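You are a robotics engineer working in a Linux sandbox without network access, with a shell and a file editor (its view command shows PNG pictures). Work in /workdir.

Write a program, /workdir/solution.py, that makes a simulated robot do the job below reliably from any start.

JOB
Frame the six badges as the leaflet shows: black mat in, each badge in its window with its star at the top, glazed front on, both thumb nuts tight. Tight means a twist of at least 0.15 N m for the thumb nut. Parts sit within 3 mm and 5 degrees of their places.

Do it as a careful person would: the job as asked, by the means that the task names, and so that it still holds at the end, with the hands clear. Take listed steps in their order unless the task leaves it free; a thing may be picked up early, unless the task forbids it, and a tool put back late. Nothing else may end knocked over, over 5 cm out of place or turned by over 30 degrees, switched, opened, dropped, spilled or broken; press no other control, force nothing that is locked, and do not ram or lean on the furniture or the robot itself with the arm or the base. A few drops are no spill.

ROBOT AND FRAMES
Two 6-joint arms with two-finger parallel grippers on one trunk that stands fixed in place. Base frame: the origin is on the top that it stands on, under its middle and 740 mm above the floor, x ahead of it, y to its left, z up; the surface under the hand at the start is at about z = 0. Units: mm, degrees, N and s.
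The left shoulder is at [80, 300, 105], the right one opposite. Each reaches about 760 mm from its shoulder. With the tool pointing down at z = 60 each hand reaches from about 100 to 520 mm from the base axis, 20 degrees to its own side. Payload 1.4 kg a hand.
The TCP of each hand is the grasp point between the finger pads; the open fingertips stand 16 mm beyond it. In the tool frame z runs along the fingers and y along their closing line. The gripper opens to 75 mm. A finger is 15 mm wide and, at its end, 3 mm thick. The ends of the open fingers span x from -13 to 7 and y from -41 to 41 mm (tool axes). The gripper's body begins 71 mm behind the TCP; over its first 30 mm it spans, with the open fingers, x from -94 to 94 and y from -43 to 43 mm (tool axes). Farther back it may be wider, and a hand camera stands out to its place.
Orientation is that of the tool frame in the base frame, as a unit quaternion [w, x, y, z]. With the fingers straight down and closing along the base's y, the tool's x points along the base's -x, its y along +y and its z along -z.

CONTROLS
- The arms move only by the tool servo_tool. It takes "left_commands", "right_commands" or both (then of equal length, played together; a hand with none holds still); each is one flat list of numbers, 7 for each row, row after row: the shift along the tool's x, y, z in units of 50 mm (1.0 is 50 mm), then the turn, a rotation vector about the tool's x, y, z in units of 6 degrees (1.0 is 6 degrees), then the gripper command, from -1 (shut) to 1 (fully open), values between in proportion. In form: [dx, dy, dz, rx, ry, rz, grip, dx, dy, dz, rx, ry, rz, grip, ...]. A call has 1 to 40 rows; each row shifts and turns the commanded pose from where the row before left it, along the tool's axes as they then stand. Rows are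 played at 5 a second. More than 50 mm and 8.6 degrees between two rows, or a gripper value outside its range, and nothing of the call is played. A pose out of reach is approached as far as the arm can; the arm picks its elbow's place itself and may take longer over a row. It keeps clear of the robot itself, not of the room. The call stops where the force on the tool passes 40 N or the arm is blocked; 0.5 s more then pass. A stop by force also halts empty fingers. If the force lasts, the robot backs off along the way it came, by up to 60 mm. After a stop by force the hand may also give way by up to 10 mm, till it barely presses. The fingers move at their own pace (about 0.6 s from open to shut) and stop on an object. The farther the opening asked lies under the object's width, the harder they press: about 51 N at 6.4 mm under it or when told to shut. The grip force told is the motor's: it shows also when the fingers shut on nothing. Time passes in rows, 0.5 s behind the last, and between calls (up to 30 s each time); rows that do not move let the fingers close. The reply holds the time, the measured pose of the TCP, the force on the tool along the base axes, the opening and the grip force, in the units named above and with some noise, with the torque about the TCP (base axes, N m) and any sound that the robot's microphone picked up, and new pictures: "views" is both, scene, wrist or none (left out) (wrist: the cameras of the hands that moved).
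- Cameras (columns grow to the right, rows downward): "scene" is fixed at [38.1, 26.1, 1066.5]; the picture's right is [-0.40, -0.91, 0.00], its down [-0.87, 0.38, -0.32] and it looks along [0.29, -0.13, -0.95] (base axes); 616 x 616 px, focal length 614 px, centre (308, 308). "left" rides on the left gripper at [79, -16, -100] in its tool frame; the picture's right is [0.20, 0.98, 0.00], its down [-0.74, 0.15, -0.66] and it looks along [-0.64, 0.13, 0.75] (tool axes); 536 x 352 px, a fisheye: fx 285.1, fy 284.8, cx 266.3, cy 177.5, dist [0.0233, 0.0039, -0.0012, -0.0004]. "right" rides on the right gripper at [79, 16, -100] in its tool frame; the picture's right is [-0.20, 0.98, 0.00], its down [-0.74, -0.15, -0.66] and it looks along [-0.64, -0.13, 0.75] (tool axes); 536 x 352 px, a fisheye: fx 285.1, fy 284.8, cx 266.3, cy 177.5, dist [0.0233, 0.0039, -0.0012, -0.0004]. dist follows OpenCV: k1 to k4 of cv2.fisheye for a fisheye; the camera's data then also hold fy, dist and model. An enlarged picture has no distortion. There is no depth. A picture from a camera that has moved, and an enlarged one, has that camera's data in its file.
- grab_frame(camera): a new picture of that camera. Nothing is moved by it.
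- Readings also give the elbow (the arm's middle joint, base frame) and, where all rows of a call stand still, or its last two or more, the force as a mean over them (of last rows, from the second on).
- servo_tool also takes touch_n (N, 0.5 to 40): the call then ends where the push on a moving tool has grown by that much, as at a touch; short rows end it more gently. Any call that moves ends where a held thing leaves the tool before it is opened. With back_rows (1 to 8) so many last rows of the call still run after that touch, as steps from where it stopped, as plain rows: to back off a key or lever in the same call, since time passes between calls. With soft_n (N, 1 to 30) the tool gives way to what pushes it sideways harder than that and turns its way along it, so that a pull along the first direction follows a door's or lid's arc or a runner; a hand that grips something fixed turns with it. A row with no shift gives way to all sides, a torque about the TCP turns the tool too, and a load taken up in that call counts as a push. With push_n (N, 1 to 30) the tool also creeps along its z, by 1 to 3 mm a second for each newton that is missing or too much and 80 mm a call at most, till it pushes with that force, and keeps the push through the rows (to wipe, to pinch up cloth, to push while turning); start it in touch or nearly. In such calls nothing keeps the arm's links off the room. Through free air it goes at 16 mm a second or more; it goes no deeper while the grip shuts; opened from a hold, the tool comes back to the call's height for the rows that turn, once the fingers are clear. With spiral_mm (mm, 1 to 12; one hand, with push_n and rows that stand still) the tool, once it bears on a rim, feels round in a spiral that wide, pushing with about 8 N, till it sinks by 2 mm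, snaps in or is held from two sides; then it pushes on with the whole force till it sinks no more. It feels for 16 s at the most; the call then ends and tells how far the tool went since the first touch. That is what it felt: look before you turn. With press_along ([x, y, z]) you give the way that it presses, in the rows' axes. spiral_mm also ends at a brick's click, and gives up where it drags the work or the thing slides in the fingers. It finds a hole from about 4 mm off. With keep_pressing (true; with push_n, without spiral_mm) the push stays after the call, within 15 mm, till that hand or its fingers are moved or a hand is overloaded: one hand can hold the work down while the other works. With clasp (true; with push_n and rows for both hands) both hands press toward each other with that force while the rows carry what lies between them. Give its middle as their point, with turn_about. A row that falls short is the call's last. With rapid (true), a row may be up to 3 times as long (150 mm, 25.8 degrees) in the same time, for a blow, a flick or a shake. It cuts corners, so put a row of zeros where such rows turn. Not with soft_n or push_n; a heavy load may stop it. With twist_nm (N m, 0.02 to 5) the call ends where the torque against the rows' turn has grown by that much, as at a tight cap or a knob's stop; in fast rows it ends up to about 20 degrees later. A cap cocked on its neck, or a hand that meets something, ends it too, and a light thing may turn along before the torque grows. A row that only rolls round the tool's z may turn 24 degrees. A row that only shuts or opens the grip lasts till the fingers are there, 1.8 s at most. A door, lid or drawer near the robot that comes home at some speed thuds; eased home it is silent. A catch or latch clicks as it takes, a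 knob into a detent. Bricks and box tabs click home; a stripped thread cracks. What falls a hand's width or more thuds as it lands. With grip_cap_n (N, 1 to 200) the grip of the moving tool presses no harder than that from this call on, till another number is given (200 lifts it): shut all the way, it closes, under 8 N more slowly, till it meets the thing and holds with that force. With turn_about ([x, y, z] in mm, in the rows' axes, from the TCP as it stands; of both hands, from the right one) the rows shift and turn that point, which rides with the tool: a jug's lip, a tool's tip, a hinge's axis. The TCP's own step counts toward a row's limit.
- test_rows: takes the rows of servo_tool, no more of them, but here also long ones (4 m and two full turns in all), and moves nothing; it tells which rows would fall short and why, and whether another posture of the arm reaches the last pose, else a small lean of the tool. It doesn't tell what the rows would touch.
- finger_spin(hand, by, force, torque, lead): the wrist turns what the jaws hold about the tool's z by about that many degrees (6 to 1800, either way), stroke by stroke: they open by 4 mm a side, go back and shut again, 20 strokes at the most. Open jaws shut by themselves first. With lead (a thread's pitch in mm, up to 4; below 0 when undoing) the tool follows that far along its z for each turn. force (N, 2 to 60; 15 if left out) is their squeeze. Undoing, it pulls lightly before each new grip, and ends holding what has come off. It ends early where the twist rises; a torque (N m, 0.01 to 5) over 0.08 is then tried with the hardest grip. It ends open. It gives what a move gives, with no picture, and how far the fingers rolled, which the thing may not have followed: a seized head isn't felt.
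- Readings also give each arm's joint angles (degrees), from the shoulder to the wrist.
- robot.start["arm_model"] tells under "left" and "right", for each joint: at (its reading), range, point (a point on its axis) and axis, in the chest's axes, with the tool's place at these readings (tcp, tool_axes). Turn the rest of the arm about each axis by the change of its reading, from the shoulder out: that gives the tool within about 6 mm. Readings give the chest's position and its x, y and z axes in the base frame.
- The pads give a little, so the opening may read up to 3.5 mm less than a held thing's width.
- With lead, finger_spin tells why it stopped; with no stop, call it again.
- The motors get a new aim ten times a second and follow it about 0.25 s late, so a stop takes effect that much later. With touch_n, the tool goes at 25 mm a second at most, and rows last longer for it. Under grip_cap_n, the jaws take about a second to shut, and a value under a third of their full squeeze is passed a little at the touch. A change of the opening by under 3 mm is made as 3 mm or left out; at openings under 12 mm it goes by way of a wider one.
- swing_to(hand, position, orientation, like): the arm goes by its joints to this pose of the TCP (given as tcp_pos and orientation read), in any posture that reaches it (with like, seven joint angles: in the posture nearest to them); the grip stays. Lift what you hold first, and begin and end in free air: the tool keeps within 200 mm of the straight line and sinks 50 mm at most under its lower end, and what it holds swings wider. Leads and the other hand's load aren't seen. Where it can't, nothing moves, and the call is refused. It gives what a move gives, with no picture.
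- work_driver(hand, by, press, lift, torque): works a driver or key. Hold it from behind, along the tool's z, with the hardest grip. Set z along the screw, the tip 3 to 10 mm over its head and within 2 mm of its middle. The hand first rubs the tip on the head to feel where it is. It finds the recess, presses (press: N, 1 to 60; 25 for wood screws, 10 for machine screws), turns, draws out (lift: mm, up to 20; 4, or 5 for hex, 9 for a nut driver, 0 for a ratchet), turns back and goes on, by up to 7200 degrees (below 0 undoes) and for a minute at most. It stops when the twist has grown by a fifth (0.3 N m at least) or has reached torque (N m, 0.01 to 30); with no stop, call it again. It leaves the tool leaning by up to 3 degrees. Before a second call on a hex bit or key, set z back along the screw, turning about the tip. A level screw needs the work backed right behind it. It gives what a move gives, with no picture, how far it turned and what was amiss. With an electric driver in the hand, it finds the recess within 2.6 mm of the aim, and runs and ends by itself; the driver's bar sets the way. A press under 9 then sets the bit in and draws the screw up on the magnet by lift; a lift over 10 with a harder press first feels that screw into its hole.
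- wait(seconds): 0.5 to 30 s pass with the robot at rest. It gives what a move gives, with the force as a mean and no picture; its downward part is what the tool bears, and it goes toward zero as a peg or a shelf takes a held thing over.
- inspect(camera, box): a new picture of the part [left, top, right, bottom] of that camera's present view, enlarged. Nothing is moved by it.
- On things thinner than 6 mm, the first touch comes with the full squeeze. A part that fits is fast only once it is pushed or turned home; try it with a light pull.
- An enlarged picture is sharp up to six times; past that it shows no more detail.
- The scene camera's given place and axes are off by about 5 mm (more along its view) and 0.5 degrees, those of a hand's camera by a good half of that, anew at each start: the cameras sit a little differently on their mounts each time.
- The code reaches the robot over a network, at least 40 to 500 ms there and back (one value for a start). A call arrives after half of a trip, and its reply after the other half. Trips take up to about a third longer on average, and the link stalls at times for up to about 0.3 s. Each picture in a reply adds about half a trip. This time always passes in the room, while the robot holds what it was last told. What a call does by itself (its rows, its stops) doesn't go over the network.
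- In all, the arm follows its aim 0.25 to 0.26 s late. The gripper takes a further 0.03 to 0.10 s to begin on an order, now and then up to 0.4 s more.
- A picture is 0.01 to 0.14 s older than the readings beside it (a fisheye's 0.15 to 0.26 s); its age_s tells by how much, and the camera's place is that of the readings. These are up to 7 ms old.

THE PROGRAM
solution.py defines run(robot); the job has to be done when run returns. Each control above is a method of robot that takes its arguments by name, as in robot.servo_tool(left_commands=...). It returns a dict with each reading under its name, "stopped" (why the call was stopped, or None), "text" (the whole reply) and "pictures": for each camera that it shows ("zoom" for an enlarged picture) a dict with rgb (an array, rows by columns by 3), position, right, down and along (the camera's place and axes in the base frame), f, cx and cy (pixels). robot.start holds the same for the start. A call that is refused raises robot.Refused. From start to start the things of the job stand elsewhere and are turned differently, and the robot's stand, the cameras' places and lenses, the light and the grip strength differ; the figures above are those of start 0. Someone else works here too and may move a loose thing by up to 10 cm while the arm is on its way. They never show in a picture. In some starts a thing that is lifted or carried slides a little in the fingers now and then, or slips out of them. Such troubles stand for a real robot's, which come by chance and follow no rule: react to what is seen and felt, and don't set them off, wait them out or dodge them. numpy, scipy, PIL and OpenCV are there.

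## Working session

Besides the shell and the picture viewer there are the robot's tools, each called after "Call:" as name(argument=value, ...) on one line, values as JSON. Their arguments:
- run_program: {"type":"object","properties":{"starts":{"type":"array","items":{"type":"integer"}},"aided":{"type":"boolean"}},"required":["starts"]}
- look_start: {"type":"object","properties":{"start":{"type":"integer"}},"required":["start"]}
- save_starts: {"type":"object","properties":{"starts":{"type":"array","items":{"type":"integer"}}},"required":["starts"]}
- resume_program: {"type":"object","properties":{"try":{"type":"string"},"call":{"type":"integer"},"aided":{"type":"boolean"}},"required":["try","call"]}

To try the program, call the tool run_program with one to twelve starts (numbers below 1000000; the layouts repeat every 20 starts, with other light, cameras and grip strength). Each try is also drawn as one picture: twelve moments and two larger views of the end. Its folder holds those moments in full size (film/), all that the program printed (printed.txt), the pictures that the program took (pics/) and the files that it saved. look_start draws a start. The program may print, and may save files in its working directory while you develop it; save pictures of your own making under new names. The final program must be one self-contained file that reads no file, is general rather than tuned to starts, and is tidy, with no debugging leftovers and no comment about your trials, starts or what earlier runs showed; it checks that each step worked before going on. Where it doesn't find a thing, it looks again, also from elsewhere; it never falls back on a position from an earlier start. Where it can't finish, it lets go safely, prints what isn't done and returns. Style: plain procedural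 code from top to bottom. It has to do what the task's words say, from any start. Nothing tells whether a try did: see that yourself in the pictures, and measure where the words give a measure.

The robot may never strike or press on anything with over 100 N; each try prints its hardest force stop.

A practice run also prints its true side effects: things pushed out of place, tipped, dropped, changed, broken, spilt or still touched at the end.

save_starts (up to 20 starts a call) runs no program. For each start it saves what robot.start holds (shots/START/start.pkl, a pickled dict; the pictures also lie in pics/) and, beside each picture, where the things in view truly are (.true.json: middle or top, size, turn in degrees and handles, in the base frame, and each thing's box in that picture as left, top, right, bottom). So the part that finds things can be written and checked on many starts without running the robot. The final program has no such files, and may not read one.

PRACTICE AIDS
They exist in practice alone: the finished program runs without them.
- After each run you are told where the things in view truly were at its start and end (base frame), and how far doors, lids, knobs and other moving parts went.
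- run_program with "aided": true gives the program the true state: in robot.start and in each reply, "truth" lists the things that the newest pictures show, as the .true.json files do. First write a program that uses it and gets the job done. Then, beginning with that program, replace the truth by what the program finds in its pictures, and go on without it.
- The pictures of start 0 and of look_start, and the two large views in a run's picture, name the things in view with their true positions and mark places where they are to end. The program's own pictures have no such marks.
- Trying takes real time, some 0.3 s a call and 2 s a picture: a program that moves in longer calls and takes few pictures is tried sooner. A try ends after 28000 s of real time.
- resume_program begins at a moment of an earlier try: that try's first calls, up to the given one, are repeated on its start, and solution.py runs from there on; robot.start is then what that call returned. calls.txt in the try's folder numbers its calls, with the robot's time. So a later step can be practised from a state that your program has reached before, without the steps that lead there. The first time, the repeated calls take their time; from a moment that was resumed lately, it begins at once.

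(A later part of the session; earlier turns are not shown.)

```bash
cd /workdir && cat src/c_vision.py src/d_find.py
```

```text
# ---------------------------------------------------------------- pictures

def camera_pose(picture):
    u, _, vt = np.linalg.svd(np.array([picture["right"], picture["down"], picture["along"]]).T)
    frame = pose(picture["position"])
    frame[:3, :3] = u @ vt
    return frame


def project(picture, points):
    """Pixel places and depths of points in an enlarged picture."""
    local = carry(inverse(picture["pose"]), points)
    depth = np.maximum(local[..., 2], 1.0)
    return local[..., :2] / depth[..., None] * picture["f"] + (picture["cx"], picture["cy"]), depth


def sample(image, places):
    places = np.clip(places, -1e4, 1e4).astype(np.float32)
    return cv2.remap(image, places[..., 0], places[..., 1], cv2.INTER_LINEAR)


def zoom_box(camera, points):
    """The part of the camera's plain view that holds these points."""
    data = robot.start["pictures"][camera]
    frame = camera_pose(data) if camera == "scene" else tool(camera) @ arms[camera]["mount"]
    local = carry(inverse(frame), points)
    aside = np.hypot(local[:, 0], local[:, 1]) + 1e-9
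    angle = np.arctan2(aside, local[:, 2])
    spread = angle * (1 + data["dist"][0] * angle ** 2) if "dist" in data else np.tan(np.minimum(angle, 1.4))
    places = local[:, :2] * (data["f"] * spread / aside)[:, None] + (data["cx"], data["cy"])
    size = np.array(data["rgb"].shape[1::-1])
    border = np.array([0 if camera == "scene" else 45, 0])
    low = np.clip(places.min(0), border, size - border - 40)
    high = np.clip(places.max(0), low + 40, size - border)
    return [int(value) for value in (*low, *high)]


def look(camera, points):
    """An enlarged picture of these points, with its true pose and the pixels that the hand leaves free."""
    picture = dict(robot.inspect(camera=camera, box=zoom_box(camera, points))["pictures"]["zoom"])
    picture["pose"] = camera_pose(picture)
    picture["free"] = np.pad(np.ones(np.array(picture["rgb"].shape[:2]) - 8, np.float32), 4)
    picture["colour"] = cv2.GaussianBlur(picture["rgb"].astype(np.float32), (0, 0), 0.7)
    if camera != "scene":
        arm = arms[camera]
        picture["pose"] = tool(camera) @ arm["mount"]
        cover(picture, tool(camera), gripper_solids(arm["gap"]))
    return picture


def cover(picture, frame, pieces):
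    """Marks what these convex pieces hide."""
    free = picture["free"].copy()
    for corners in pieces:
        places, _ = project(picture, carry(frame, corners))
        cv2.fillConvexPoly(free, cv2.convexHull(np.clip(places, -2e4, 2e4).astype(np.int32)), 0)
    picture["free"] = free


def block(x, y, z):
    return np.array([(a, b, c) for a in x for b in y for c in z], float)


def gripper_solids(gap):
    pieces = [block((-40, 10), (-52, 52), (-100, -68))]
    for side in (-1, 1):
        tip = block((-8, 8), side * (gap / 2 + np.array([-1, 4.5])), (17,))
        middle = block((-36, 9), side * (gap / 2 + np.array([-1, 12])), (-22,))
        root = block((-36, 10), side * (gap / 2 + np.array([-1, 24])), (-50, -72))
        pieces += [np.vstack([tip, middle]), np.vstack([middle, root])]
    return pieces


# ---------------------------------------------------------------- what the things look like

def arc(radius, z=0.0, centre=(0, 0), count=40):
    """Points of a circle, with their tangents."""
    angle = (np.arange(count) + 0.5) * 2 * np.pi / count
    cos, sin = np.cos(angle), np.sin(angle)
    return np.c_[centre[0] + radius * cos, centre[1] + radius * sin, np.full(count, z), -sin, cos, 0 * cos]


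def stretch(start, end, count):
    """Points of a straight edge, with their tangents."""
    start, along = np.array(start, float), np.subtract(end, start)
    shares = (np.arange(count) + 1.0) / (count + 1)
    return np.c_[start + np.outer(shares, along), np.tile(along / np.linalg.norm(along), (count, 1))]


def reverse(edge):
    return edge * [1, 1, 1, -1, -1, -1]


def rectangle(half, z=0.0, count=30):
    corners = [(x * half[0], y * half[1], z) for x, y in ((-1, -1), (1, -1), (1, 1), (-1, 1), (-1, -1))]
    return np.vstack([stretch(start, end, count) for start, end in zip(corners, corners[1:])])


def star_corners():
    angle = np.arange(10) * np.pi / 5
    radius = np.tile(STAR_RADII, 5)
    return np.c_[STAR_OFFSET + radius * np.cos(angle), radius * np.sin(angle), np.zeros(10)]


def solids(name):
    """Convex pieces that enclose a thing."""
    kind = kind_of(name)
    heights = (0, -THICKNESS[kind])
    if kind == "mat":
        return [block((-65, 65), (-95, 95), heights)]
    if kind in ("box", "front"):
        return [block(x, y, heights) for side in (-1, 1) for x, y in (
            ((side * 64, side * 86), (-116, 116)), ((-86, 86), (side * 94, side * 116)))]
    radius = BADGE_RADIUS if kind == "badge" else NUT_RADIUS
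    return [np.vstack([arc(radius + 0.5, z, count=16)[:, :3] for z in heights])]


def outward(edge):
    return np.c_[edge[:, 4], -edge[:, 3], edge[:, 5]]


def facing(edge, eye):
    """How far the upright face under each point of an edge is turned toward the eye, from -1 to 1."""
    sight = eye - edge[:, :3]
    return (sight * outward(edge)).sum(1) / np.linalg.norm(sight, axis=1)


def outline(shape, eye):
    """The edges that show from eye, in the thing's frame, each with the marked side on its left."""
    if shape in ("box", "front"):
        edge = np.vstack([rectangle(FRAME_OUTER), reverse(rectangle(FRAME_INNER))])
        edge = edge[np.abs(facing(edge, eye) - 0.07) > 0.08]
        chamfer_shows = ((eye - edge[:, :3]) * (outward(edge) + (0, 0, 1))).sum(1) > 0
        edge[:, :3] -= CHAMFER * np.where(chamfer_shows[:, None], (0, 0, 1), outward(edge))
        return edge
    if shape == "mat":
        windows = [reverse(arc(WINDOW_RADIUS, -0.6, middle)) for middle in WINDOWS.values()]
        edge = np.vstack([rectangle(MAT_HALF, -0.6), *windows])
        return edge[facing(edge, eye) < 0]
    if shape == "window":
        edge = reverse(arc(WINDOW_RADIUS, -0.6, count=120))
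        return edge[facing(edge, eye) < 0]
    if shape == "nut":
        rim, foot, bore = arc(NUT_RADIUS, -0.5), arc(NUT_RADIUS, -NUT_GRIP), arc(BORE_RADIUS, count=30)
        return np.vstack([rim[facing(rim, eye) < 0], reverse(rim[facing(rim, eye) > 0.2]),
                          foot[facing(foot, eye) > 0.1], bore[facing(bore, eye) < 0.1]])
    if shape == "stud":
        tip, flank = arc(STUD_RADIUS, -1.5), STUD_RADIUS * heading(np.degrees(np.arctan2(eye[1], eye[0])) + 90)
        return np.vstack([tip[facing(tip, eye) < 0], stretch(flank - (0, 0, 5), flank - (0, 0, 1.5), 8),
                          stretch(-flank - (0, 0, 1.5), -flank - (0, 0, 5), 8)])
    if shape == "display":
        edge = outline("badge", eye)
        return np.vstack([np.c_[carry(seat, edge[:, :3]), edge[:, 3:] @ seat[:3, :3].T] for seat in seats.values()])
    ring = [arc(RING_RADII[1], count=60), reverse(arc(RING_RADII[0], count=60))]
    star = star_corners()
    points = [stretch(start, end, 3) for start, end in zip(star, np.roll(star, -1, 0))]
    return np.vstack(ring + (points if shape == "badge" else []))


def marking(colour, shape):
    """A grey picture in which the marked side of a shape's edges is the brighter one."""
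    red, green, blue = np.moveaxis(colour, 2, 0)
    if shape in ("box", "front"):
        return np.log(blue + 20) * 2 + 8 * (blue - green) / (red + green + blue + 30)
    if shape in ("mat", "window"):
        return -np.log(red + green + 20)
    if shape in ("nut", "stud"):
        return np.log((red + 8) / (blue + 8)) * 2
    return np.minimum(np.minimum(red, green), blue) / 100


# ---------------------------------------------------------------- measuring a pose from edges

def find_edges(picture, grey, points, tangents, reach):
    """Searches across each expected edge. Gives the places found, the search directions and the contrasts."""
    places, depth = project(picture, points)
    along = project(picture, points + 0.1 * tangents)[0] - places
    along /= np.linalg.norm(along, axis=1)[:, None] + 1e-9
    across = np.c_[-along[:, 1], along[:, 0]]
    span = np.clip(reach * picture["f"] / depth, 2, 70)[:, None]
    steps = np.arange(-np.ceil(span.max()) - 3, np.ceil(span.max()) + 3.1, 0.5)
    lanes = [places[:, None] + steps[:, None] * across[:, None] + side * along[:, None] for side in (-1.5, 0, 1.5)]
    colour = sum(sample(picture["colour"], lane) for lane in lanes) / 3
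    level = sum(sample(grey, lane) for lane in lanes) / 3
    free = sample(picture["free"], lanes[1]) > 0.99
    contrast = (level[:, :-8] - level[:, 8:]) * (free[:, :-8] & free[:, 8:])
    steep = np.maximum(np.linalg.norm(colour[:, 2:-6] - colour[:, 6:-2], axis=2), 30 * (level[:, 2:-6] - level[:, 6:-2]))
    steps = steps[4:-4]
    score = steep * np.clip(contrast / 0.2, 0, 1) * (1 - 0.5 * (steps / span) ** 2) * (np.abs(steps) <= span)
    row, best = np.arange(len(points)), np.clip(score.argmax(1), 1, len(steps) - 2)
    before, peak, after = (steep[row, best + k] for k in (-1, 0, 1))
    offset = steps[best] + 0.25 * np.clip((before - after) / np.minimum(before - 2 * peak + after, -1e-6), -2, 2)
    shows = free[:, len(steps) // 2 + 4] & (depth > 20)
    return places + offset[:, None] * across, across, shows, np.where(score[row, best] > 4, contrast[row, best], 0)


def fit(pictures, shape, guess, spread, reach):
    """Refines a guessed pose, good to about spread, on the edges within reach mm of it.
    Gives the pose and the share of the expected edges that it agrees with."""
    greys = [marking(picture["colour"], shape) for picture in pictures]
    frame, doubt = guess, np.diag(1 / np.array(spread, float) ** 2)
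    for stage in [reach * 0.6 ** k for k in range(12) if reach * 0.6 ** k > 0.5] + [0.5, 0.4]:
        found = []
        for picture, grey in zip(pictures, greys):
            edge = outline(shape, carry(inverse(frame), picture["pose"][:3, 3]))
            places, across, shows, contrast = find_edges(
                picture, grey, carry(frame, edge[:, :3]), edge[:, 3:] @ frame[:3, :3].T, stage)
            found.append((picture, edge[shows, :3], places[shows], across[shows], contrast[shows] > 0.1))
        for _ in range(4):
            normal, pull, agreed = doubt.copy(), doubt @ difference(guess, frame), []
            for picture, points, places, across, sharp in found:
                points = carry(frame, points)
                now, depth = project(picture, points)
                miss = ((places - now) * across).sum(1)
                lean = ((now - (picture["cx"], picture["cy"])) * across).sum(1)
                slope = np.c_[across * picture["f"], -lean] / depth[:, None] @ picture["pose"][:3, :3].T
                rows = np.c_[slope, np.radians(np.cross(points - frame[:3, 3], slope))]
                tolerance = np.maximum(0.5, 0.3 * stage * picture["f"] / depth)
                weight = sharp / (tolerance ** 2 + miss ** 2) / 4
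                normal += rows.T @ (rows * weight[:, None])
                pull += rows.T @ (weight * miss)
                agreed.append(sharp & (np.abs(miss) < 2 * tolerance))
            step = np.linalg.solve(normal, pull)
            frame = moved(frame, step[:3], step[3:])
    agreed = np.concatenate(agreed)
    return frame, agreed.sum() / max(len(agreed), 0.3 * len(edge))


def measure(pictures, shape, guess, spread, reach):
    """As fit, but searches farther afield if few edges agree."""
    best = fit(pictures, shape, guess, spread, reach)
    if best[1] < 0.85:
        wide = fit(pictures, shape, guess, 2 * np.array(spread), 2.2 * reach)
        best = wide if wide[1] > best[1] + 0.05 else best
    return best


# ---------------------------------------------------------------- spotting things in a view from above

def from_above(picture, image, centre, half, step):
    """The image as it would show from straight above on the level plane through centre."""
    axis = np.arange(-half, half + 0.01, step)
    grid = np.stack(np.meshgrid(axis, axis, [0], indexing="ij"), -1)[:, :, 0] + centre
    places, depth = project(picture, grid)
    blur = np.clip(0.35 * step * picture["f"] / depth[len(axis) // 2, len(axis) // 2], 0.3, 3)
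    free = sample(picture["free"], places) * (depth > 20)
    return sample(cv2.GaussianBlur(image, (0, 0), blur), places), free, grid


def stencil(kind, step, yaw):
    """Where a thing turned by yaw shows its mark, and where it does not."""
    size = 23 if kind in ("badge", "nut") else 160
    axis = np.arange(-(size // step), size // step + 1) * step
    x, y = np.meshgrid(axis, axis, indexing="ij")
    radius = np.hypot(x, y)
    cos, sin, _ = heading(yaw)
    x, y = np.abs(x * cos + y * sin), np.abs(y * cos - x * sin)
    if kind == "badge":
        return np.abs(radius - np.mean(RING_RADII)) < 0.8, np.abs(radius - 22) < 1
    if kind == "nut":
        return radius < 11, np.abs(radius - 19) < 4
    if kind == "mat":
        inside = np.minimum(MAT_HALF[0] - x, MAT_HALF[1] - y)
        window = np.hypot(x - 31, np.minimum(y, np.abs(y - 61)))
        return (inside > 0) & (window > WINDOW_RADIUS), (window < WINDOW_RADIUS - 3) | (np.abs(inside + 8) < 6)
    rail = np.abs(np.minimum(FRAME_OUTER[0] - x, FRAME_OUTER[1] - y) - 10)
    return rail < 10, (rail > 12) & (rail < 26)


def mark_from_above(picture, kind, centre, half, step):
    colour, free, grid = from_above(picture, picture["colour"], centre, half, step)
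    red, green, blue = np.moveaxis(colour, 2, 0)
    if kind == "badge":
        white = cv2.morphologyEx(colour.min(2), cv2.MORPH_TOPHAT, np.ones((5, 5)))
        mark = np.clip(cv2.dilate(white, np.ones((3, 3))) / 50, 0, 1)
    elif kind == "nut":
        brass = marking(colour, "nut")
        ground = cv2.medianBlur(np.uint8(np.clip(brass * 60, 90, 255)), 81) / 60
        mark = np.clip((brass - ground - 0.15) / 0.3, 0, 1)
    elif kind == "mat":
        mark = np.clip((120 - colour.max(2)) / 50, 0, 1) * np.clip((45 - np.abs(red - blue)) / 20, 0, 1)
    else:
        mark = np.clip(np.maximum(20 * (np.minimum(red, blue) - green) / (red + green + blue + 30),
                                  (blue - 225) / 20), 0, 1)
    return mark.astype(np.float32), free.astype(np.float32), grid


def candidates(picture, kind, centre, half, count):
    """The likeliest poses of things of this kind, at the height of centre and within half of it."""
    step, margin, yaws = (0.7, 25, [0]) if kind in ("badge", "nut") else (3.0, 130, range(-90, 90, 4))
    mark, free, grid = mark_from_above(picture, kind, centre, half + margin, step)
    scores = []
    for yaw in yaws:
        marked, plain = ((part / part.sum()).astype(np.float32) for part in stencil(kind, step, yaw))
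        scores.append(cv2.filter2D((1.5 * mark - 0.5) * free, -1, marked, borderType=cv2.BORDER_CONSTANT)
                      - cv2.filter2D(mark * free, -1, plain, borderType=cv2.BORDER_CONSTANT))
    score, turn = np.max(scores, 0), np.argmax(scores, 0)
    score[np.abs(grid - centre).max(2) > half] = 0
    result = []
    for _ in range(count):
        best = np.unravel_index(score.argmax(), score.shape)
        if score[best] < 0.1:
            break
        result.append(pose(grid[best], (0, 0, yaws[turn[best]])))
        score[np.linalg.norm(grid - grid[best], axis=2) < margin] = 0
    return result


# ---------------------------------------------------------------- recognising things

def face(picture, frame, points):
    """The colours at points of a thing's top face, and whether they show."""
    places = project(picture, carry(frame, points))[0][None]
    return sample(picture["colour"], places)[0], sample(picture["free"], places)[0] > 0.99


def disc_points(radius, step):
    axis = np.arange(-radius, radius + 0.01, step)
    points = block(axis, axis, [0])
    return points[np.hypot(points[:, 0], points[:, 1]) < radius]


def read_badge(picture, frame):
    """The badge's colour, and its pose with x toward the star; None if no star shows."""
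    points = disc_points(16.5, 0.5)
    colours, shows = face(picture, frame, points)
    if shows.mean() < 0.5:
        return None, None
    white = colours.min(1)
    low, high = np.percentile(white[shows], (30, 95))
    ground = np.median(colours[shows & (white <= low)], axis=0)
    white = np.clip((white - low) / max(high - low, 20), 0, 1)
    scores = []
    for yaw in range(0, 360, 3):
        local = carry(pose(turn=(0, 0, -yaw)), points)
        from_star = np.hypot(local[:, 0] - STAR_OFFSET, local[:, 1])
        core, around = shows & (from_star < 3), shows & (from_star > 6) & (local[:, 0] > 1.5)
        scores.append(white[core].sum() / max(core.sum(), 60) - white[around].sum() / max(around.sum(), 60))
    hue, saturation, _ = cv2.cvtColor(ground[None, None] / 255, cv2.COLOR_RGB2HSV)[0, 0]
    if max(scores) < 0.6 or saturation < 0.3:
        return None, None
    name = min(HUES, key=lambda colour: abs(wrapped(hue - HUES[colour])))
    return name, frame @ pose(turn=(0, 0, 3 * int(np.argmax(scores))))


def has_right_inside(picture, kind, frame):
    """Tells the two frames apart: the box shows its pale floor or the black mat, the front shows dim glass."""
    web = np.vstack([block([0], range(-80, 81, 8), [-10]), block(range(-56, 57, 8), (-30.5, 30.5), [-10])])
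    inside, shows = face(picture, frame, web)
    rail, rail_shows = face(picture, frame, rectangle((75, 105))[:, :3])
    if shows.sum() < 8 or rail_shows.sum() < 10:
        return False
    low, middle = np.percentile(inside[shows, 1], (30, 50)) / np.median(rail[rail_shows, 1])
    return low > 0.32 if kind == "front" else low < 0.32 or middle > 0.83


def recognise(picture, kind, guess, spread):
    """Measures a candidate. Gives its name and pose, or two Nones if it is not of that kind."""
    if kind == "badge":
        frame, share = fit([picture], "ring", guess, spread, 3)
        name, frame = read_badge(picture, frame) if share > 0.6 else (None, None)
        return (name, fit([picture], "badge", frame, spread, 0.8)[0]) if name else (None, None)
    frame, share = (fit if kind == "nut" else measure)([picture], kind, guess, spread, 5 if kind == "nut" else 12)
    if kind == "mat" and 0.4 < share < 0.85:
        shifted = [fit([picture], kind, frame @ pose((0, y, 0)), spread, 5) for y in (-61, 61)]
        frame, share = max([(frame, share), *shifted], key=lambda result: result[1])
    if share < 0.6 or (kind in ("box", "front") and not has_right_inside(picture, kind, frame)):
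        return None, None
    return kind, frame


def spot(picture, name, centre, half, spread):
    """Looks for a thing within half of centre and notes it, with any other badge that shows."""
    kind, seen = kind_of(name), False
    heights = {"badge": (centre[2], 23, 11), "nut": (centre[2],)}.get(kind, (centre[2], centre[2] - 12))
    for mounted in STUDS.keys() & things.keys() if kind == "nut" else ():
        cover(picture, things[mounted], [2.2 * piece for piece in solids(mounted)])
    for height in heights:
        for guess in candidates(picture, kind, np.r_[centre[:2], height], half, {"badge": 6, "nut": 8}.get(kind, 2)):
            found, frame = recognise(picture, kind, guess, spread)
            if found in WINDOWS or (found and not seen):
                turn = 0 if kind == "badge" else wrapped(yaw_of(frame), 180) - yaw_of(frame)
                things[found] = frame @ pose(turn=(0, 0, turn))
                seen = seen or found == name
        if seen:
            return True
    return False


def around(centre, radius):
    return arc(radius, centre[2], centre[:2], 12)[:, :3]


def nearest_hand(point):
    return min(arms, key=lambda hand: bearing(hand, point)[1])


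def view_pose(hand, centre, roll=0.0, height=100.0):
    """A pose from which the hand's camera looks down on centre, clear of the leaflet behind the box."""
    azimuth, distance = bearing(hand, centre)
    tips = np.r_[centre[:2], height] - heading(azimuth) * (distance - np.clip(distance, 190, 490))
    if "box" in things:
        tips[0] = min(tips[0], things["box"][0, 3] + 125)
    return hand_pose(tips, azimuth + roll)


def look_for(hand, name, centre, half, roll=0.0):
    if arms[hand]["gap"] < 70:
        set_gap(hand, 75)
    travel(hand, view_pose(hand, centre, roll))
    size = half + (25 if kind_of(name) in ("badge", "nut") else 110)
    return spot(look(hand, around(centre, size)), name, centre, half, arms[hand]["spread"])


def search(name):
    """Finds a thing: where it was last seen, then with the scene camera, then hand over the whole table."""
    height = {"box": BOX_TOP, "front": 34}.get(name, 22)
    if name in things:
        centre = things[name][:3, 3]
        if look_for(nearest_hand(centre), name, centre, 110):
            return
    for hand in arms:
        if not arms[hand]["parked"]:
            park(hand)
    middle = things["box"][:2, 3] if "box" in things else (330, 0)
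    likely = {"box": 0, "front": 260, "nut": 260}.get(name, -260)
    for y in sorted((-260, 0, 260), key=lambda y: abs(y - likely)):
        centre = np.array([middle[0], middle[1] + y, height], float)
        if spot(look("scene", around(centre, 260)), name, centre, 230, [40, 40, 10, 1, 1, 6]):
            return
    grid = [(x, y) for y in range(-390, 391, 130) for x in (-30, 100, -160)]
    for roll in (0, 60):
        for x, y in sorted(grid, key=lambda place: abs(place[1] - likely)):
            centre = np.array([max(170, middle[0] + x), middle[1] + y, height], float)
            hand = nearest_hand(centre)
            if look_for(hand, name, centre, 110, roll * SIDE[hand]):
                return
    raise RuntimeError(f"the {name} is nowhere to be seen")


# ---------------------------------------------------------------- calibration on the box

def fingertip_sightings(hand):
    """Each fingertip's apex in the tool frame, with the ray along which the camera sees it."""
    arm, frame = arms[hand], tool(hand)
    apexes = [np.array([6.7, side * (arm["gap"] / 2 + 1.55), 15]) for side in (-1, 1)]
    picture = look(hand, carry(frame, block((-3, 17), (-50, 50), [15])))
    brightness, result = picture["colour"].max(2), []
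    for apex in apexes:
        up = np.cross((0, 1, 0), apex - arm["mount"][:3, 3])
        aside, along = np.meshgrid(np.arange(-9, 9, 0.1), np.arange(-14, 10, 0.1))
        points = apex + aside[..., None] * (0, 1, 0) + along[..., None] * up / np.linalg.norm(up)
        patch = sample(brightness, project(picture, carry(frame, points))[0])
        finger, ground = np.percentile(patch[:40], 10), np.median(patch)
        _, labels, boxes, _ = cv2.connectedComponentsWithStats(np.uint8(patch < 0.6 * finger + 0.4 * ground))
        dark = labels == 1 + boxes[1:, 4].argmax()
        top = np.flatnonzero(dark.sum(1) >= 5).max()
        if ground > 1.5 * finger and 30 < top < len(patch) - 5 and dark[top - 14:top - 4].sum() < 400:
            seen = points[top, int(round(np.nonzero(dark[top - 14:top - 4])[1].mean()))]
            ray = carry(inverse(arm["mount"]), seen)
            result.append((apex, ray / np.linalg.norm(ray)))
    return result


def adjust(hand, views, tips):
    """Fits the joints' zero points, the arm's footing and the camera's mount. Gives each view's misfit."""
    arm = arms[hand]
    usual = np.array([3] * 6 + [30, 30, 10, 0.5, 0.5] + [3, 3, 3, 0.3, 0.3, 0.3])

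    def misfits(values):
        arm["offsets"], arm["base"] = values[:6], pose(values[6:9], (*values[9:11], 0))
        arm["mount"] = moved(arm["stated mount"], values[11:14], values[14:17])
        result = [difference(tool(hand, joints) @ arm["mount"] @ seen, things["box"]) / [1, 1, 0.7, 0.2, 0.2, 0.2]
                  for joints, seen in views]
        result += [np.cross(carry(inverse(arm["mount"]), apex), ray) / 0.15 for apex, ray in tips]
        return np.concatenate(result + [values / usual])

    best = least_squares(misfits, np.zeros(len(usual)), loss="soft_l1", f_scale=2)
    return np.abs(misfits(best.x)[:6 * len(views)]).reshape(-1, 6).max(1)


def calibrate(hand):
    """The joints read some degrees wrong, so the hand first measures itself against the box and its own fingers."""
    arm, views, tips = arms[hand], [], []
    for back, roll, height in ((0, 0, 110), (-10, 75, 85), (-20, -75, 110), (70, 20, 135), (-45, 0, 70),
                               (20, 40, 120), (20, -40, 90), (0, -20, 130)):
        box = things["box"]
        centre = box[:3, 3]
        travel(hand, view_pose(hand, centre - heading(bearing(hand, centre)[0]) * back, roll, height))
        if len(tips) < 4:
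            tips += fingertip_sightings(hand)
        picture = look(hand, carry(box, rectangle((100, 130))[:, :3]))
        if spot(picture, "box", centre, 30 if views else 90, [30, 30, 15, 4, 4, 6]):
            views.append((arm["joints"], inverse(picture["pose"]) @ things["box"]))
            things["box"] = box
            misfits = adjust(hand, views, tips)
            if len(views) >= 4 and misfits.max() > 5:
                del views[misfits.argmax()]
                adjust(hand, views, tips)
        if len(views) >= 5 and len(tips) >= 2:
            break
    if len(views) < 4 or len(tips) < 2:
        raise RuntimeError(f"the {hand} hand could not be calibrated")
    arm["spread"] = [20, 20, 6, 1.5, 1.5, 6]
```

```bash
cd /workdir && cat src/e_handle.py src/f_steps.py src/g_run.py
```

```text
# ---------------------------------------------------------------- choosing a grasp

def grasps(kind):
    """Tool poses in a thing's frame, each with a cost."""
    if kind == "mat":
        return [(tilt + abs(y) / 10, hand_pose((0, y, -6), yaw, tilt))
                for y in (0, -61, 61) for yaw in (90, -90) for tilt in range(0, 25, 2)]
    if kind == "front":
        return [(tilt + (x > 0) * 20, hand_pose((x, 0, -9), yaw, tilt))
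                for x in (-75, 75) for yaw in (90, -90) for tilt in range(0, 21, 4)]
    if kind == "nut":
        return [(0, hand_pose((0, 0, -9), yaw)) for yaw in range(-180, 180, 15)]
    return [(tilt, hand_pose((0, 0, -5.7 + 0.08 * tilt), yaw, tilt))
            for yaw in range(-180, 180, 15) for tilt in range(0, 15, 2)]


def finger_room(frame, gap, name):
    """How far the fingers, opened to gap, stay from the other things, and the gripper from the trunk."""
    sides = [(7, 3, 16), (-7, 3, 16), (7, 5, 6), (-4, 5, 6), (-14.5, 5, 6), (7, 9, -9), (-26, 9, -9)]
    points = carry(frame, [(x, side * (gap / 2 + y), z) for x, y, z in sides for side in (-1, 1)])
    body = carry(frame, block((-94, 0, 110), (-45, 45), [-90]))
    room = np.hypot(body[:, 0], body[:, 1]).min() - TRUNK_RADIUS
    for other, place in things.items():
        if other in (name, "mat"):
            continue
        x, y, _ = np.abs(carry(inverse(place), points)).T
        if other in ("box", "front"):
            aside = np.abs(np.maximum(x - 75, y - 105)) - 10
        else:
            aside = np.hypot(x, y) - (BADGE_RADIUS if other in WINDOWS else NUT_RADIUS)
        room = min(room, np.maximum(aside, 2 * (points[:, 2] - place[2, 3])).min())
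    return room


def roll_of(hand, frame):
    """How far the tool in this pose is rolled from looking away from its arm's axis."""
    return wrapped(yaw_of(frame) + 180 - bearing(hand, frame[:3, 3])[0])


def turned_for(hand, place, grasp, roll=0.0):
    """The place, turned about its upright axis so that the hand in this grasp has that roll."""
    return moved(place, turn=(0, 0, roll - roll_of(hand, place @ grasp)))


def choose_grasp(name, goal, any_turn):
    """The hand and the grasp that serve best both where the thing lies and at goal, or None."""
    kind = kind_of(name)
    opening, width, _ = GRIPS[kind]
    options = []
    for cost, grasp in grasps(kind):
        start = things[name] @ grasp
        cost += 3 * max(0, 3 - finger_room(start, opening, name))
        for hand in arms:
            end = (turned_for(hand, goal, grasp) if any_turn else goal) @ grasp
            roll = max(abs(roll_of(hand, frame)) for frame in (start, end))
            if roll < 113 and max(bearing(hand, frame[:3, 3])[1] for frame in (start, end)) < 570:
                crowding = 3 * max(0, 3 - finger_room(end, width + 4, name))
                options.append((cost + crowding + roll / 40, hand, grasp, (start, end)))
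    for _, hand, grasp, ends in sorted(options, key=lambda option: option[0]):
        if all(solve(hand, raised(end, height), 4.0) is not None for end in ends for height in (HOVER[kind], 0)):
            return hand, grasp
    return None


# ---------------------------------------------------------------- picking up and setting down

def look_over(hand, name, frame, margin=8):
    """A picture of a thing in this pose."""
    return look(hand, carry(frame, np.vstack(solids(name)) * (1 + margin / SIZES[kind_of(name)])))


def track(name, picture, tilt=0.7):
    """Measures a thing anew near the pose in which it was last seen. Its tilt is good to about tilt."""
    frame, share = measure([picture], kind_of(name), things[name], (4, 4, 3, tilt, tilt, 2), 5)
    if share > 0.65:
        things[name] = frame
    elif not spot(picture, name, things[name][:3, 3], 25, (20, 20, 6, tilt, tilt, 6)):
        raise RuntimeError(f"the {name} is not where it was")


def check_hold(hand, picture):
    """Measures how the held thing sits in the fingers, and marks what it hides."""
    arm = arms[hand]
    name = arm["held"]
    if not holds(hand):
        raise RuntimeError(f"the {name} is no longer in the hand")
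    spread = (3, 3, 2, 0.3, 0.3, 0.1) if name == "nut" else (4, 4, 3, 4, 4, 4)
    frame, share = measure([picture], kind_of(name), tool(hand) @ arm["in hand"], spread, 4)
    if share < 0.6:
        raise RuntimeError(f"the {name} has shifted in the hand")
    arm["in hand"], things[name] = inverse(tool(hand)) @ frame, frame
    cover(picture, frame, solids(name))


def holds(hand):
    arm = arms[hand]
    return arm["held"] is not None and abs(arm["gap"] - GRIPS[kind_of(arm["held"])][1]) < 5


def pick_up(hand, name, grasp):
    """Takes the thing. Gives False, with the hand empty, if it is not where it was seen."""
    arm, kind = arms[hand], kind_of(name)
    opening, _, squeeze = GRIPS[kind]
    planned = things[name]
    set_gap(hand, opening)
    travel(hand, raised(planned @ grasp, 45))
    if not spot(look_over(hand, name, planned, 25), name, planned[:3, 3], 25, arm["spread"]):
        search(name)
        return False
    if kind == "nut":
        things[name] = moved(things[name], turn=(0, 0, yaw_of(planned) - yaw_of(things[name])))
    if np.abs(difference(things[name], planned)[3:]).max() > 8:
        return False
    above = 5 - carry(grasp, (0, 0, FINGERTIP))[2]
    for _ in range(3):
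        settle(hand, raised(things[name] @ grasp, above), 1.0, 2)
        track(name, look_over(hand, name, things[name]))
        goal = things[name] @ grasp
        error = difference(goal, tool(hand))
        if np.linalg.norm(error[:2]) > 12 or np.abs(error[3:]).max() > 8:
            return False
        if np.linalg.norm(error[:2]) < (1.2 if kind == "nut" else 2.0):
            break
    expect_free(sink(hand, goal[2, 3]))
    set_gap(hand, 0, squeeze)
    arm["held"], arm["taken from"], arm["in hand"] = name, things[name], inverse(tool(hand)) @ things[name]
    arm["in hand"][1, 3] = inverse(grasp)[1, 3]
    if not holds(hand):
        raise RuntimeError(f"the fingers missed the {name}")
    expect_free(sink(hand, goal[2, 3] + 14, 3))
    return True


def carry_over(hand, goal, height, within=2.0):
    """Brings the held thing to height above goal."""
    arm = arms[hand]
    target = raised(goal, height) @ inverse(arm["in hand"])
    if np.linalg.norm(difference(target, tool(hand))[:2]) > 15:
        travel(hand, raised(target, 8))
    return settle(hand, target, within, 3 if within > 1 else 6, SIZES[kind_of(arm["held"])])


def lower(hand, goal):
    """Takes the held thing straight down to goal's height, and on until it rests."""
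    expect_free(sink(hand, (goal @ inverse(arms[hand]["in hand"]))[2, 3] + 1))
    for _ in range(6):
        height = tool(hand)[2, 3]
        expect_free(sink(hand, height - 2.5, 1.0))
        if height - tool(hand)[2, 3] < 1.2:
            return


def let_go(hand):
    """Opens a little and draws the fingers straight up."""
    arm = arms[hand]
    things[arm["held"]] = tool(hand) @ arm["in hand"]
    set_gap(hand, max(arm["gap"], GRIPS[kind_of(arm["held"])][1]) + 5)
    arm["held"] = None
    sink(hand, tool(hand)[2, 3] + 22, 4)


def set_down(hand, place):
    carry_over(hand, place, 12)
    lower(hand, place)
    let_go(hand)


def relay(name):
    """Lays a thing on the table before the board, where either hand can take it."""
    kind = kind_of(name)
    for y in (0, 50, -50, 100, -100) if kind in ("badge", "nut") else ():
        place = pose((things["box"][0, 3] - 130 - SIZES[kind], y, THICKNESS[kind]))
        others = [frame for other, frame in things.items() if other != name]
        choice = choose_grasp(name, place, True)
        if choice and all(np.linalg.norm(difference(frame, place)[:2]) > 75 for frame in others):
            hand, grasp = choice
            if pick_up(hand, name, grasp):
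                set_down(hand, turned_for(hand, place, grasp))
            return
    del things[name]
    raise RuntimeError(f"no hand reaches the {name}")


def fetch(name, goal):
    """Takes the thing in a hand that can bring it to goal, and gives that hand."""
    if name not in things:
        search(name)
    for _ in range(6):
        choice = choose_grasp(name, goal, name == "nut")
        if choice is None:
            relay(name)
        elif pick_up(choice[0], name, choice[1]):
            return choice[0]
    raise RuntimeError(f"the {name} could not be picked up")


def free_hands():
    """After a mishap: puts back what a hand still holds, and notes where a lost thing fell."""
    take_readings(robot.wait(seconds=1.0))
    for hand, arm in arms.items():
        name = arm["held"]
        if name and holds(hand):
            set_down(hand, arm["taken from"])
        elif name:
            lost = levelled(tool(hand) @ arm["in hand"])
            things[name], arm["held"] = raised(lost, arm["taken from"][2, 3] - lost[2, 3]), None
        if arm["grip"] == -1:
            set_gap(hand, arm["gap"] + 8)


# ---------------------------------------------------------------- the leaflet's steps

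def place_of(name):
    """Where a part belongs."""
    x, y = {**WINDOWS, **STUDS}.get(name, (0, 0))
    bed = {"front": 0, "nut": THICKNESS["front"]}.get(kind_of(name), -BOX_DEPTH)
    return things["box"] @ pose((x, y, bed + THICKNESS[kind_of(name)]))


def misplacement(name):
    """How far a part is from its place, along that place's axes."""
    return difference(inverse(place_of(name)) @ things[name], np.eye(4))


def put_mat():
    hand = fetch("mat", place_of("mat"))
    for height in (HOVER["mat"] + 8, HOVER["mat"]):
        carry_over(hand, place_of("mat"), height)
        picture = look_over(hand, "box", things["box"])
        check_hold(hand, picture)
        track("box", picture)
    carry_over(hand, place_of("mat"), HOVER["mat"] - 2, 0.8)
    expect_free(sink(hand, (place_of("mat") @ inverse(arms[hand]["in hand"]))[2, 3] + 2))
    let_go(hand)
    travel(hand, raised(tool(hand), 40))
    picture = look_over(hand, "box", things["box"])
    track("box", picture)
    cover(picture, things["box"], solids("box"))
    things["mat"] = place_of("mat")
    track("mat", picture, 4)
    error = misplacement("mat")
    return abs(error[2]) < 2.5 and np.abs(error[3:5]).max() < 1.5


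def track_window(name, picture):
    """Measures the badge's window anew, and moves the box's pose along with it."""
    guess = raised(place_of(name), THICKNESS["mat"] - THICKNESS["badge"])
    frame, share = measure([picture], "window", guess, (4, 4, 2, 0.3, 0.3, 0.01), 5)
    if share < 0.6:
        raise RuntimeError(f"the window for the {name} badge does not show")
    things["box"] = moved(things["box"], difference(frame, guess)[:3])


def badge_is_in(name):
    error = misplacement(name)
    return np.linalg.norm(error[:2]) < 3 and abs(error[2]) < 2.5 and np.linalg.norm(error[3:5]) < 2.3 and abs(error[5]) < 3


def put_badge(name):
    hand = fetch(name, place_of(name))
    carry_over(hand, place_of(name), HOVER["badge"])
    picture = look_over(hand, name, raised(place_of(name), 8), 14)
    check_hold(hand, picture)
    track_window(name, picture)
    carry_over(hand, place_of(name), 8, 0.7)
    expect_free(sink(hand, (place_of(name) @ inverse(arms[hand]["in hand"]))[2, 3] + 0.5))
    let_go(hand)
    things[name] = place_of(name)
    track(name, look_over(hand, name, things[name]), 5)
    return badge_is_in(name)


def look_from_above():
    """A picture of the box in which all six windows show between the fingers."""
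    set_gap("left", 75)
    travel("left", hand_pose(carry(things["box"], (-8, 62, 100)), yaw_of(things["box"]) - 90))
    return look_over("left", "box", things["box"])


def survey_badges():
    """Measures all badges against the box and sets anew any that has shifted."""
    track("box", look_from_above())
    for name in WINDOWS:
        picture = look_over("left", name, place_of(name), 14)
        if not spot(picture, name, place_of(name)[:3, 3], 12, (4, 4, 3, 1.5, 1.5, 6)) or not badge_is_in(name):
            put_badge(name)
            return False
        seats[name] = inverse(things["box"]) @ things[name]
    return True


def track_display(picture):
    """Measures the box anew by the badges, which still show when the front hides its rails."""
    frame, share = measure([picture], "display", things["box"], (4, 4, 3, 1, 1, 2), 5)
    if share < 0.5:
        raise RuntimeError("the badges do not show through the glass")
    things["box"] = frame


def watch_front(hand):
    """How far the held front is from its place."""
    picture = look_over(hand, "box", things["box"])
    check_hold(hand, picture)
    track_display(picture)
    return misplacement("front")


def front_is_on():
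    """Looks from above whether the front lies flush on the box."""
    picture = look_from_above()
    frame, share = measure([picture], "front", place_of("front"), (4, 4, 4, 2, 2, 2), 5)
    if share < 0.65 or not has_right_inside(picture, "front", frame):
        return False
    things["front"] = frame
    cover(picture, frame, solids("front"))
    track_display(picture)
    error = misplacement("front")
    return np.abs(error[:3]).max() < 2.5 and np.abs(error[3:]).max() < 1.5


def put_front():
    if "front" in things and np.linalg.norm(misplacement("front")[:2]) < 15 and front_is_on():
        return True
    hand = fetch("front", place_of("front"))
    carry_over(hand, place_of("front"), HOVER["front"] + 4)
    watch_front(hand)
    for x, y in NUDGES:
        carry_over(hand, place_of("front") @ pose((x, y, 0)), STUD_HEIGHT + 3.5, 0.6)
        tips = tool(hand)[2, 3] - watch_front(hand)[2] + STUD_HEIGHT
        expect_free(sink(hand, tips - 7, 1.5))
        error = watch_front(hand)
        if error[2] + STUD_Y * abs(np.radians(error[3])) < STUD_HEIGHT - 2.5:
            lower(hand, place_of("front"))
            let_go(hand)
            return front_is_on()
        expect_free(sink(hand, tips + 5))
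    raise RuntimeError("the front does not go onto the studs")


def track_closed_box(hand):
    """Measures the box anew by the front that lies on it."""
    picture = look_over(hand, "front", place_of("front"), 4)
    frame, share = measure([picture], "front", place_of("front"), (4, 4, 3, 1, 1, 2), 5)
    if share < 0.65:
        raise RuntimeError("the box is not where it was")
    things["front"], things["box"] = frame, frame @ pose((0, 0, -THICKNESS["front"]))


def watch_nut(hand, name):
    """How far the held nut is from its seat on the stud of that name."""
    track_closed_box(hand)
    check_hold(hand, look_over(hand, "nut", tool(hand) @ arms[hand]["in hand"], 12))
    return difference(things["nut"], place_of(name))[:3]


def stroke(hand):
    """Turns the gripped nut clockwise and opens. Gives the angle at which it was tight, or None."""
    start = tool(hand)
    turns = np.linspace(0, -STROKE_ROLL - roll_of(hand, start), 31)[1:]
    reply = follow(hand, [solve_leaning(hand, moved(start, (0, 0, PITCH * turn / 360), (0, 0, turn))) for turn in turns],
                   twist_nm=TWIST)
    set_gap(hand, 44)
    if reply["stopped"] and "torque" in reply["stopped"]:
        return abs(wrapped(yaw_of(start) - yaw_of(tool(hand))))
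    return expect_free(reply)


def start_nut(name):
    """Sets a loose nut on the stud and gives it a first stroke."""
    hand = fetch("nut", place_of(name))
    arm = arms[hand]
    for attempt, (x, y) in enumerate([(0, 0), *NUDGES]):
        goal = turned_for(hand, place_of(name) @ pose((x, y, 0)), inverse(arm["in hand"]), STROKE_ROLL)
        carry_over(hand, goal, *((12, 0.5) if attempt else (HOVER["nut"], 2.0)))
        seat = tool(hand)[2, 3] - watch_nut(hand, name)[2]
        if attempt:
            expect_free(sink(hand, seat + 3, 1.5))
            error = watch_nut(hand, name)
            if error[2] + np.linalg.norm(error[:2]) < STUD_HEIGHT - THICKNESS["front"] + 0.2:
                things[name], arm["held"] = things.pop("nut"), None
                return stroke(hand)
            expect_free(sink(hand, seat + 14))
    raise RuntimeError(f"the {name} does not go onto its stud")


def look_at_stud(hand, name):
    """Brings the open fingers over the stud, rolled back for a stroke. Notes the nut on it, if there is one."""
    if abs(arms[hand]["gap"] - 44) > 3:
        set_gap(hand, 44)
    grasp = hand_pose((0, 0, 12), 0)
    travel(hand, turned_for(hand, place_of(name), grasp, STROKE_ROLL) @ grasp)
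    track_closed_box(hand)
    guess = raised(place_of(name), 3)
    frame, share = fit([look_over(hand, name, guess, 12)], "nut", guess, (1, 1, 4, 0.3, 0.3, 0.1), 4)
    things.pop(name, None)
    if share > 0.45 and np.linalg.norm(difference(frame, guess)[:2]) < 3:
        things[name] = frame
    return name in things


def put_nut(name):
    """Runs a nut down its stud, until two strokes in a row end on the full twist."""
    hand, was_tight = nearest_hand(place_of(name)[:3, 3]), False
    if not look_at_stud(hand, name):
        start_nut(name)
    grasp = hand_pose((0, 0, -8), 0)
    for _ in range(16):
        if not look_at_stud(hand, name):
            raise RuntimeError(f"the {name} is not on its stud")
        settle(hand, turned_for(hand, things[name], grasp, STROKE_ROLL) @ grasp, 1.5, 3)
        set_gap(hand, 0, 40)
        if abs(arms[hand]["gap"] - GRIPS["nut"][1]) > 4:
            raise RuntimeError(f"the fingers missed the {name}")
        angle = stroke(hand)
        if was_tight and angle is not None and angle < 60:
            return misplacement(name)[2] < 2.5
        was_tight = angle is not None
    return False


# ---------------------------------------------------------------- the job

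def get_ready():
    for hand in arms:
        park(hand)
        feel_friction(hand)
        park(hand)
    search("box")
    things["box"] = pose(np.r_[things["box"][:2, 3], BOX_TOP], (0, 0, yaw_of(things["box"])))
    for hand in arms:
        calibrate(hand)
    return True


def find_box_again(closed):
    """Looks whether the box has been moved, and takes along what is noted as being on it."""
    before, name = things["box"], "front" if closed else "box"
    on_it = {other: inverse(before) @ frame for other, frame in things.items()
             if np.all(np.abs(carry(inverse(before), frame[:3, 3])[:2]) < FRAME_OUTER)}
    centre = things[name][:3, 3]
    if look_for(nearest_hand(centre), name, centre, 120):
        box = things[name] @ inverse(on_it[name])
        things.update({other: box @ frame for other, frame in on_it.items()})


def persist(step, *arguments):
    """Tries a step until it has worked, clearing up after each mishap."""
    for attempt in range(8):
        try:
            if attempt:
                free_hands()
            if attempt and step is not get_ready:
                find_box_again(step is put_nut)
            if step(*arguments):
                return True
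        except (RuntimeError, robot.Refused) as trouble:
            print(f"Trouble: {trouble}.")
    return False


def withdraw():
    """Lets go of anything still held and takes both hands clear of the work."""
    for action, arguments in ((free_hands, ()), (park, ("left",)), (park, ("right",))):
        try:
            action(*arguments)
        except (RuntimeError, robot.Refused) as trouble:
            print(f"Trouble: {trouble}.")


def run(the_robot):
    global robot
    robot = the_robot
    for hand in SIDE:
        set_up_arm(hand)
    steps = [("measuring the arms", get_ready), ("the mat", put_mat),
             *((f"the {name} badge", put_badge, name) for name in WINDOWS),
             ("checking the badges", survey_badges), ("the glazed front", put_front),
             *((f"the {name}", put_nut, name) for name in STUDS)]
    while steps and persist(*steps[0][1:]):
        del steps[0]
    withdraw()
    print("Not done: " + ", ".join(step[0] for step in steps) + "." if steps else "The badges are framed.")
```

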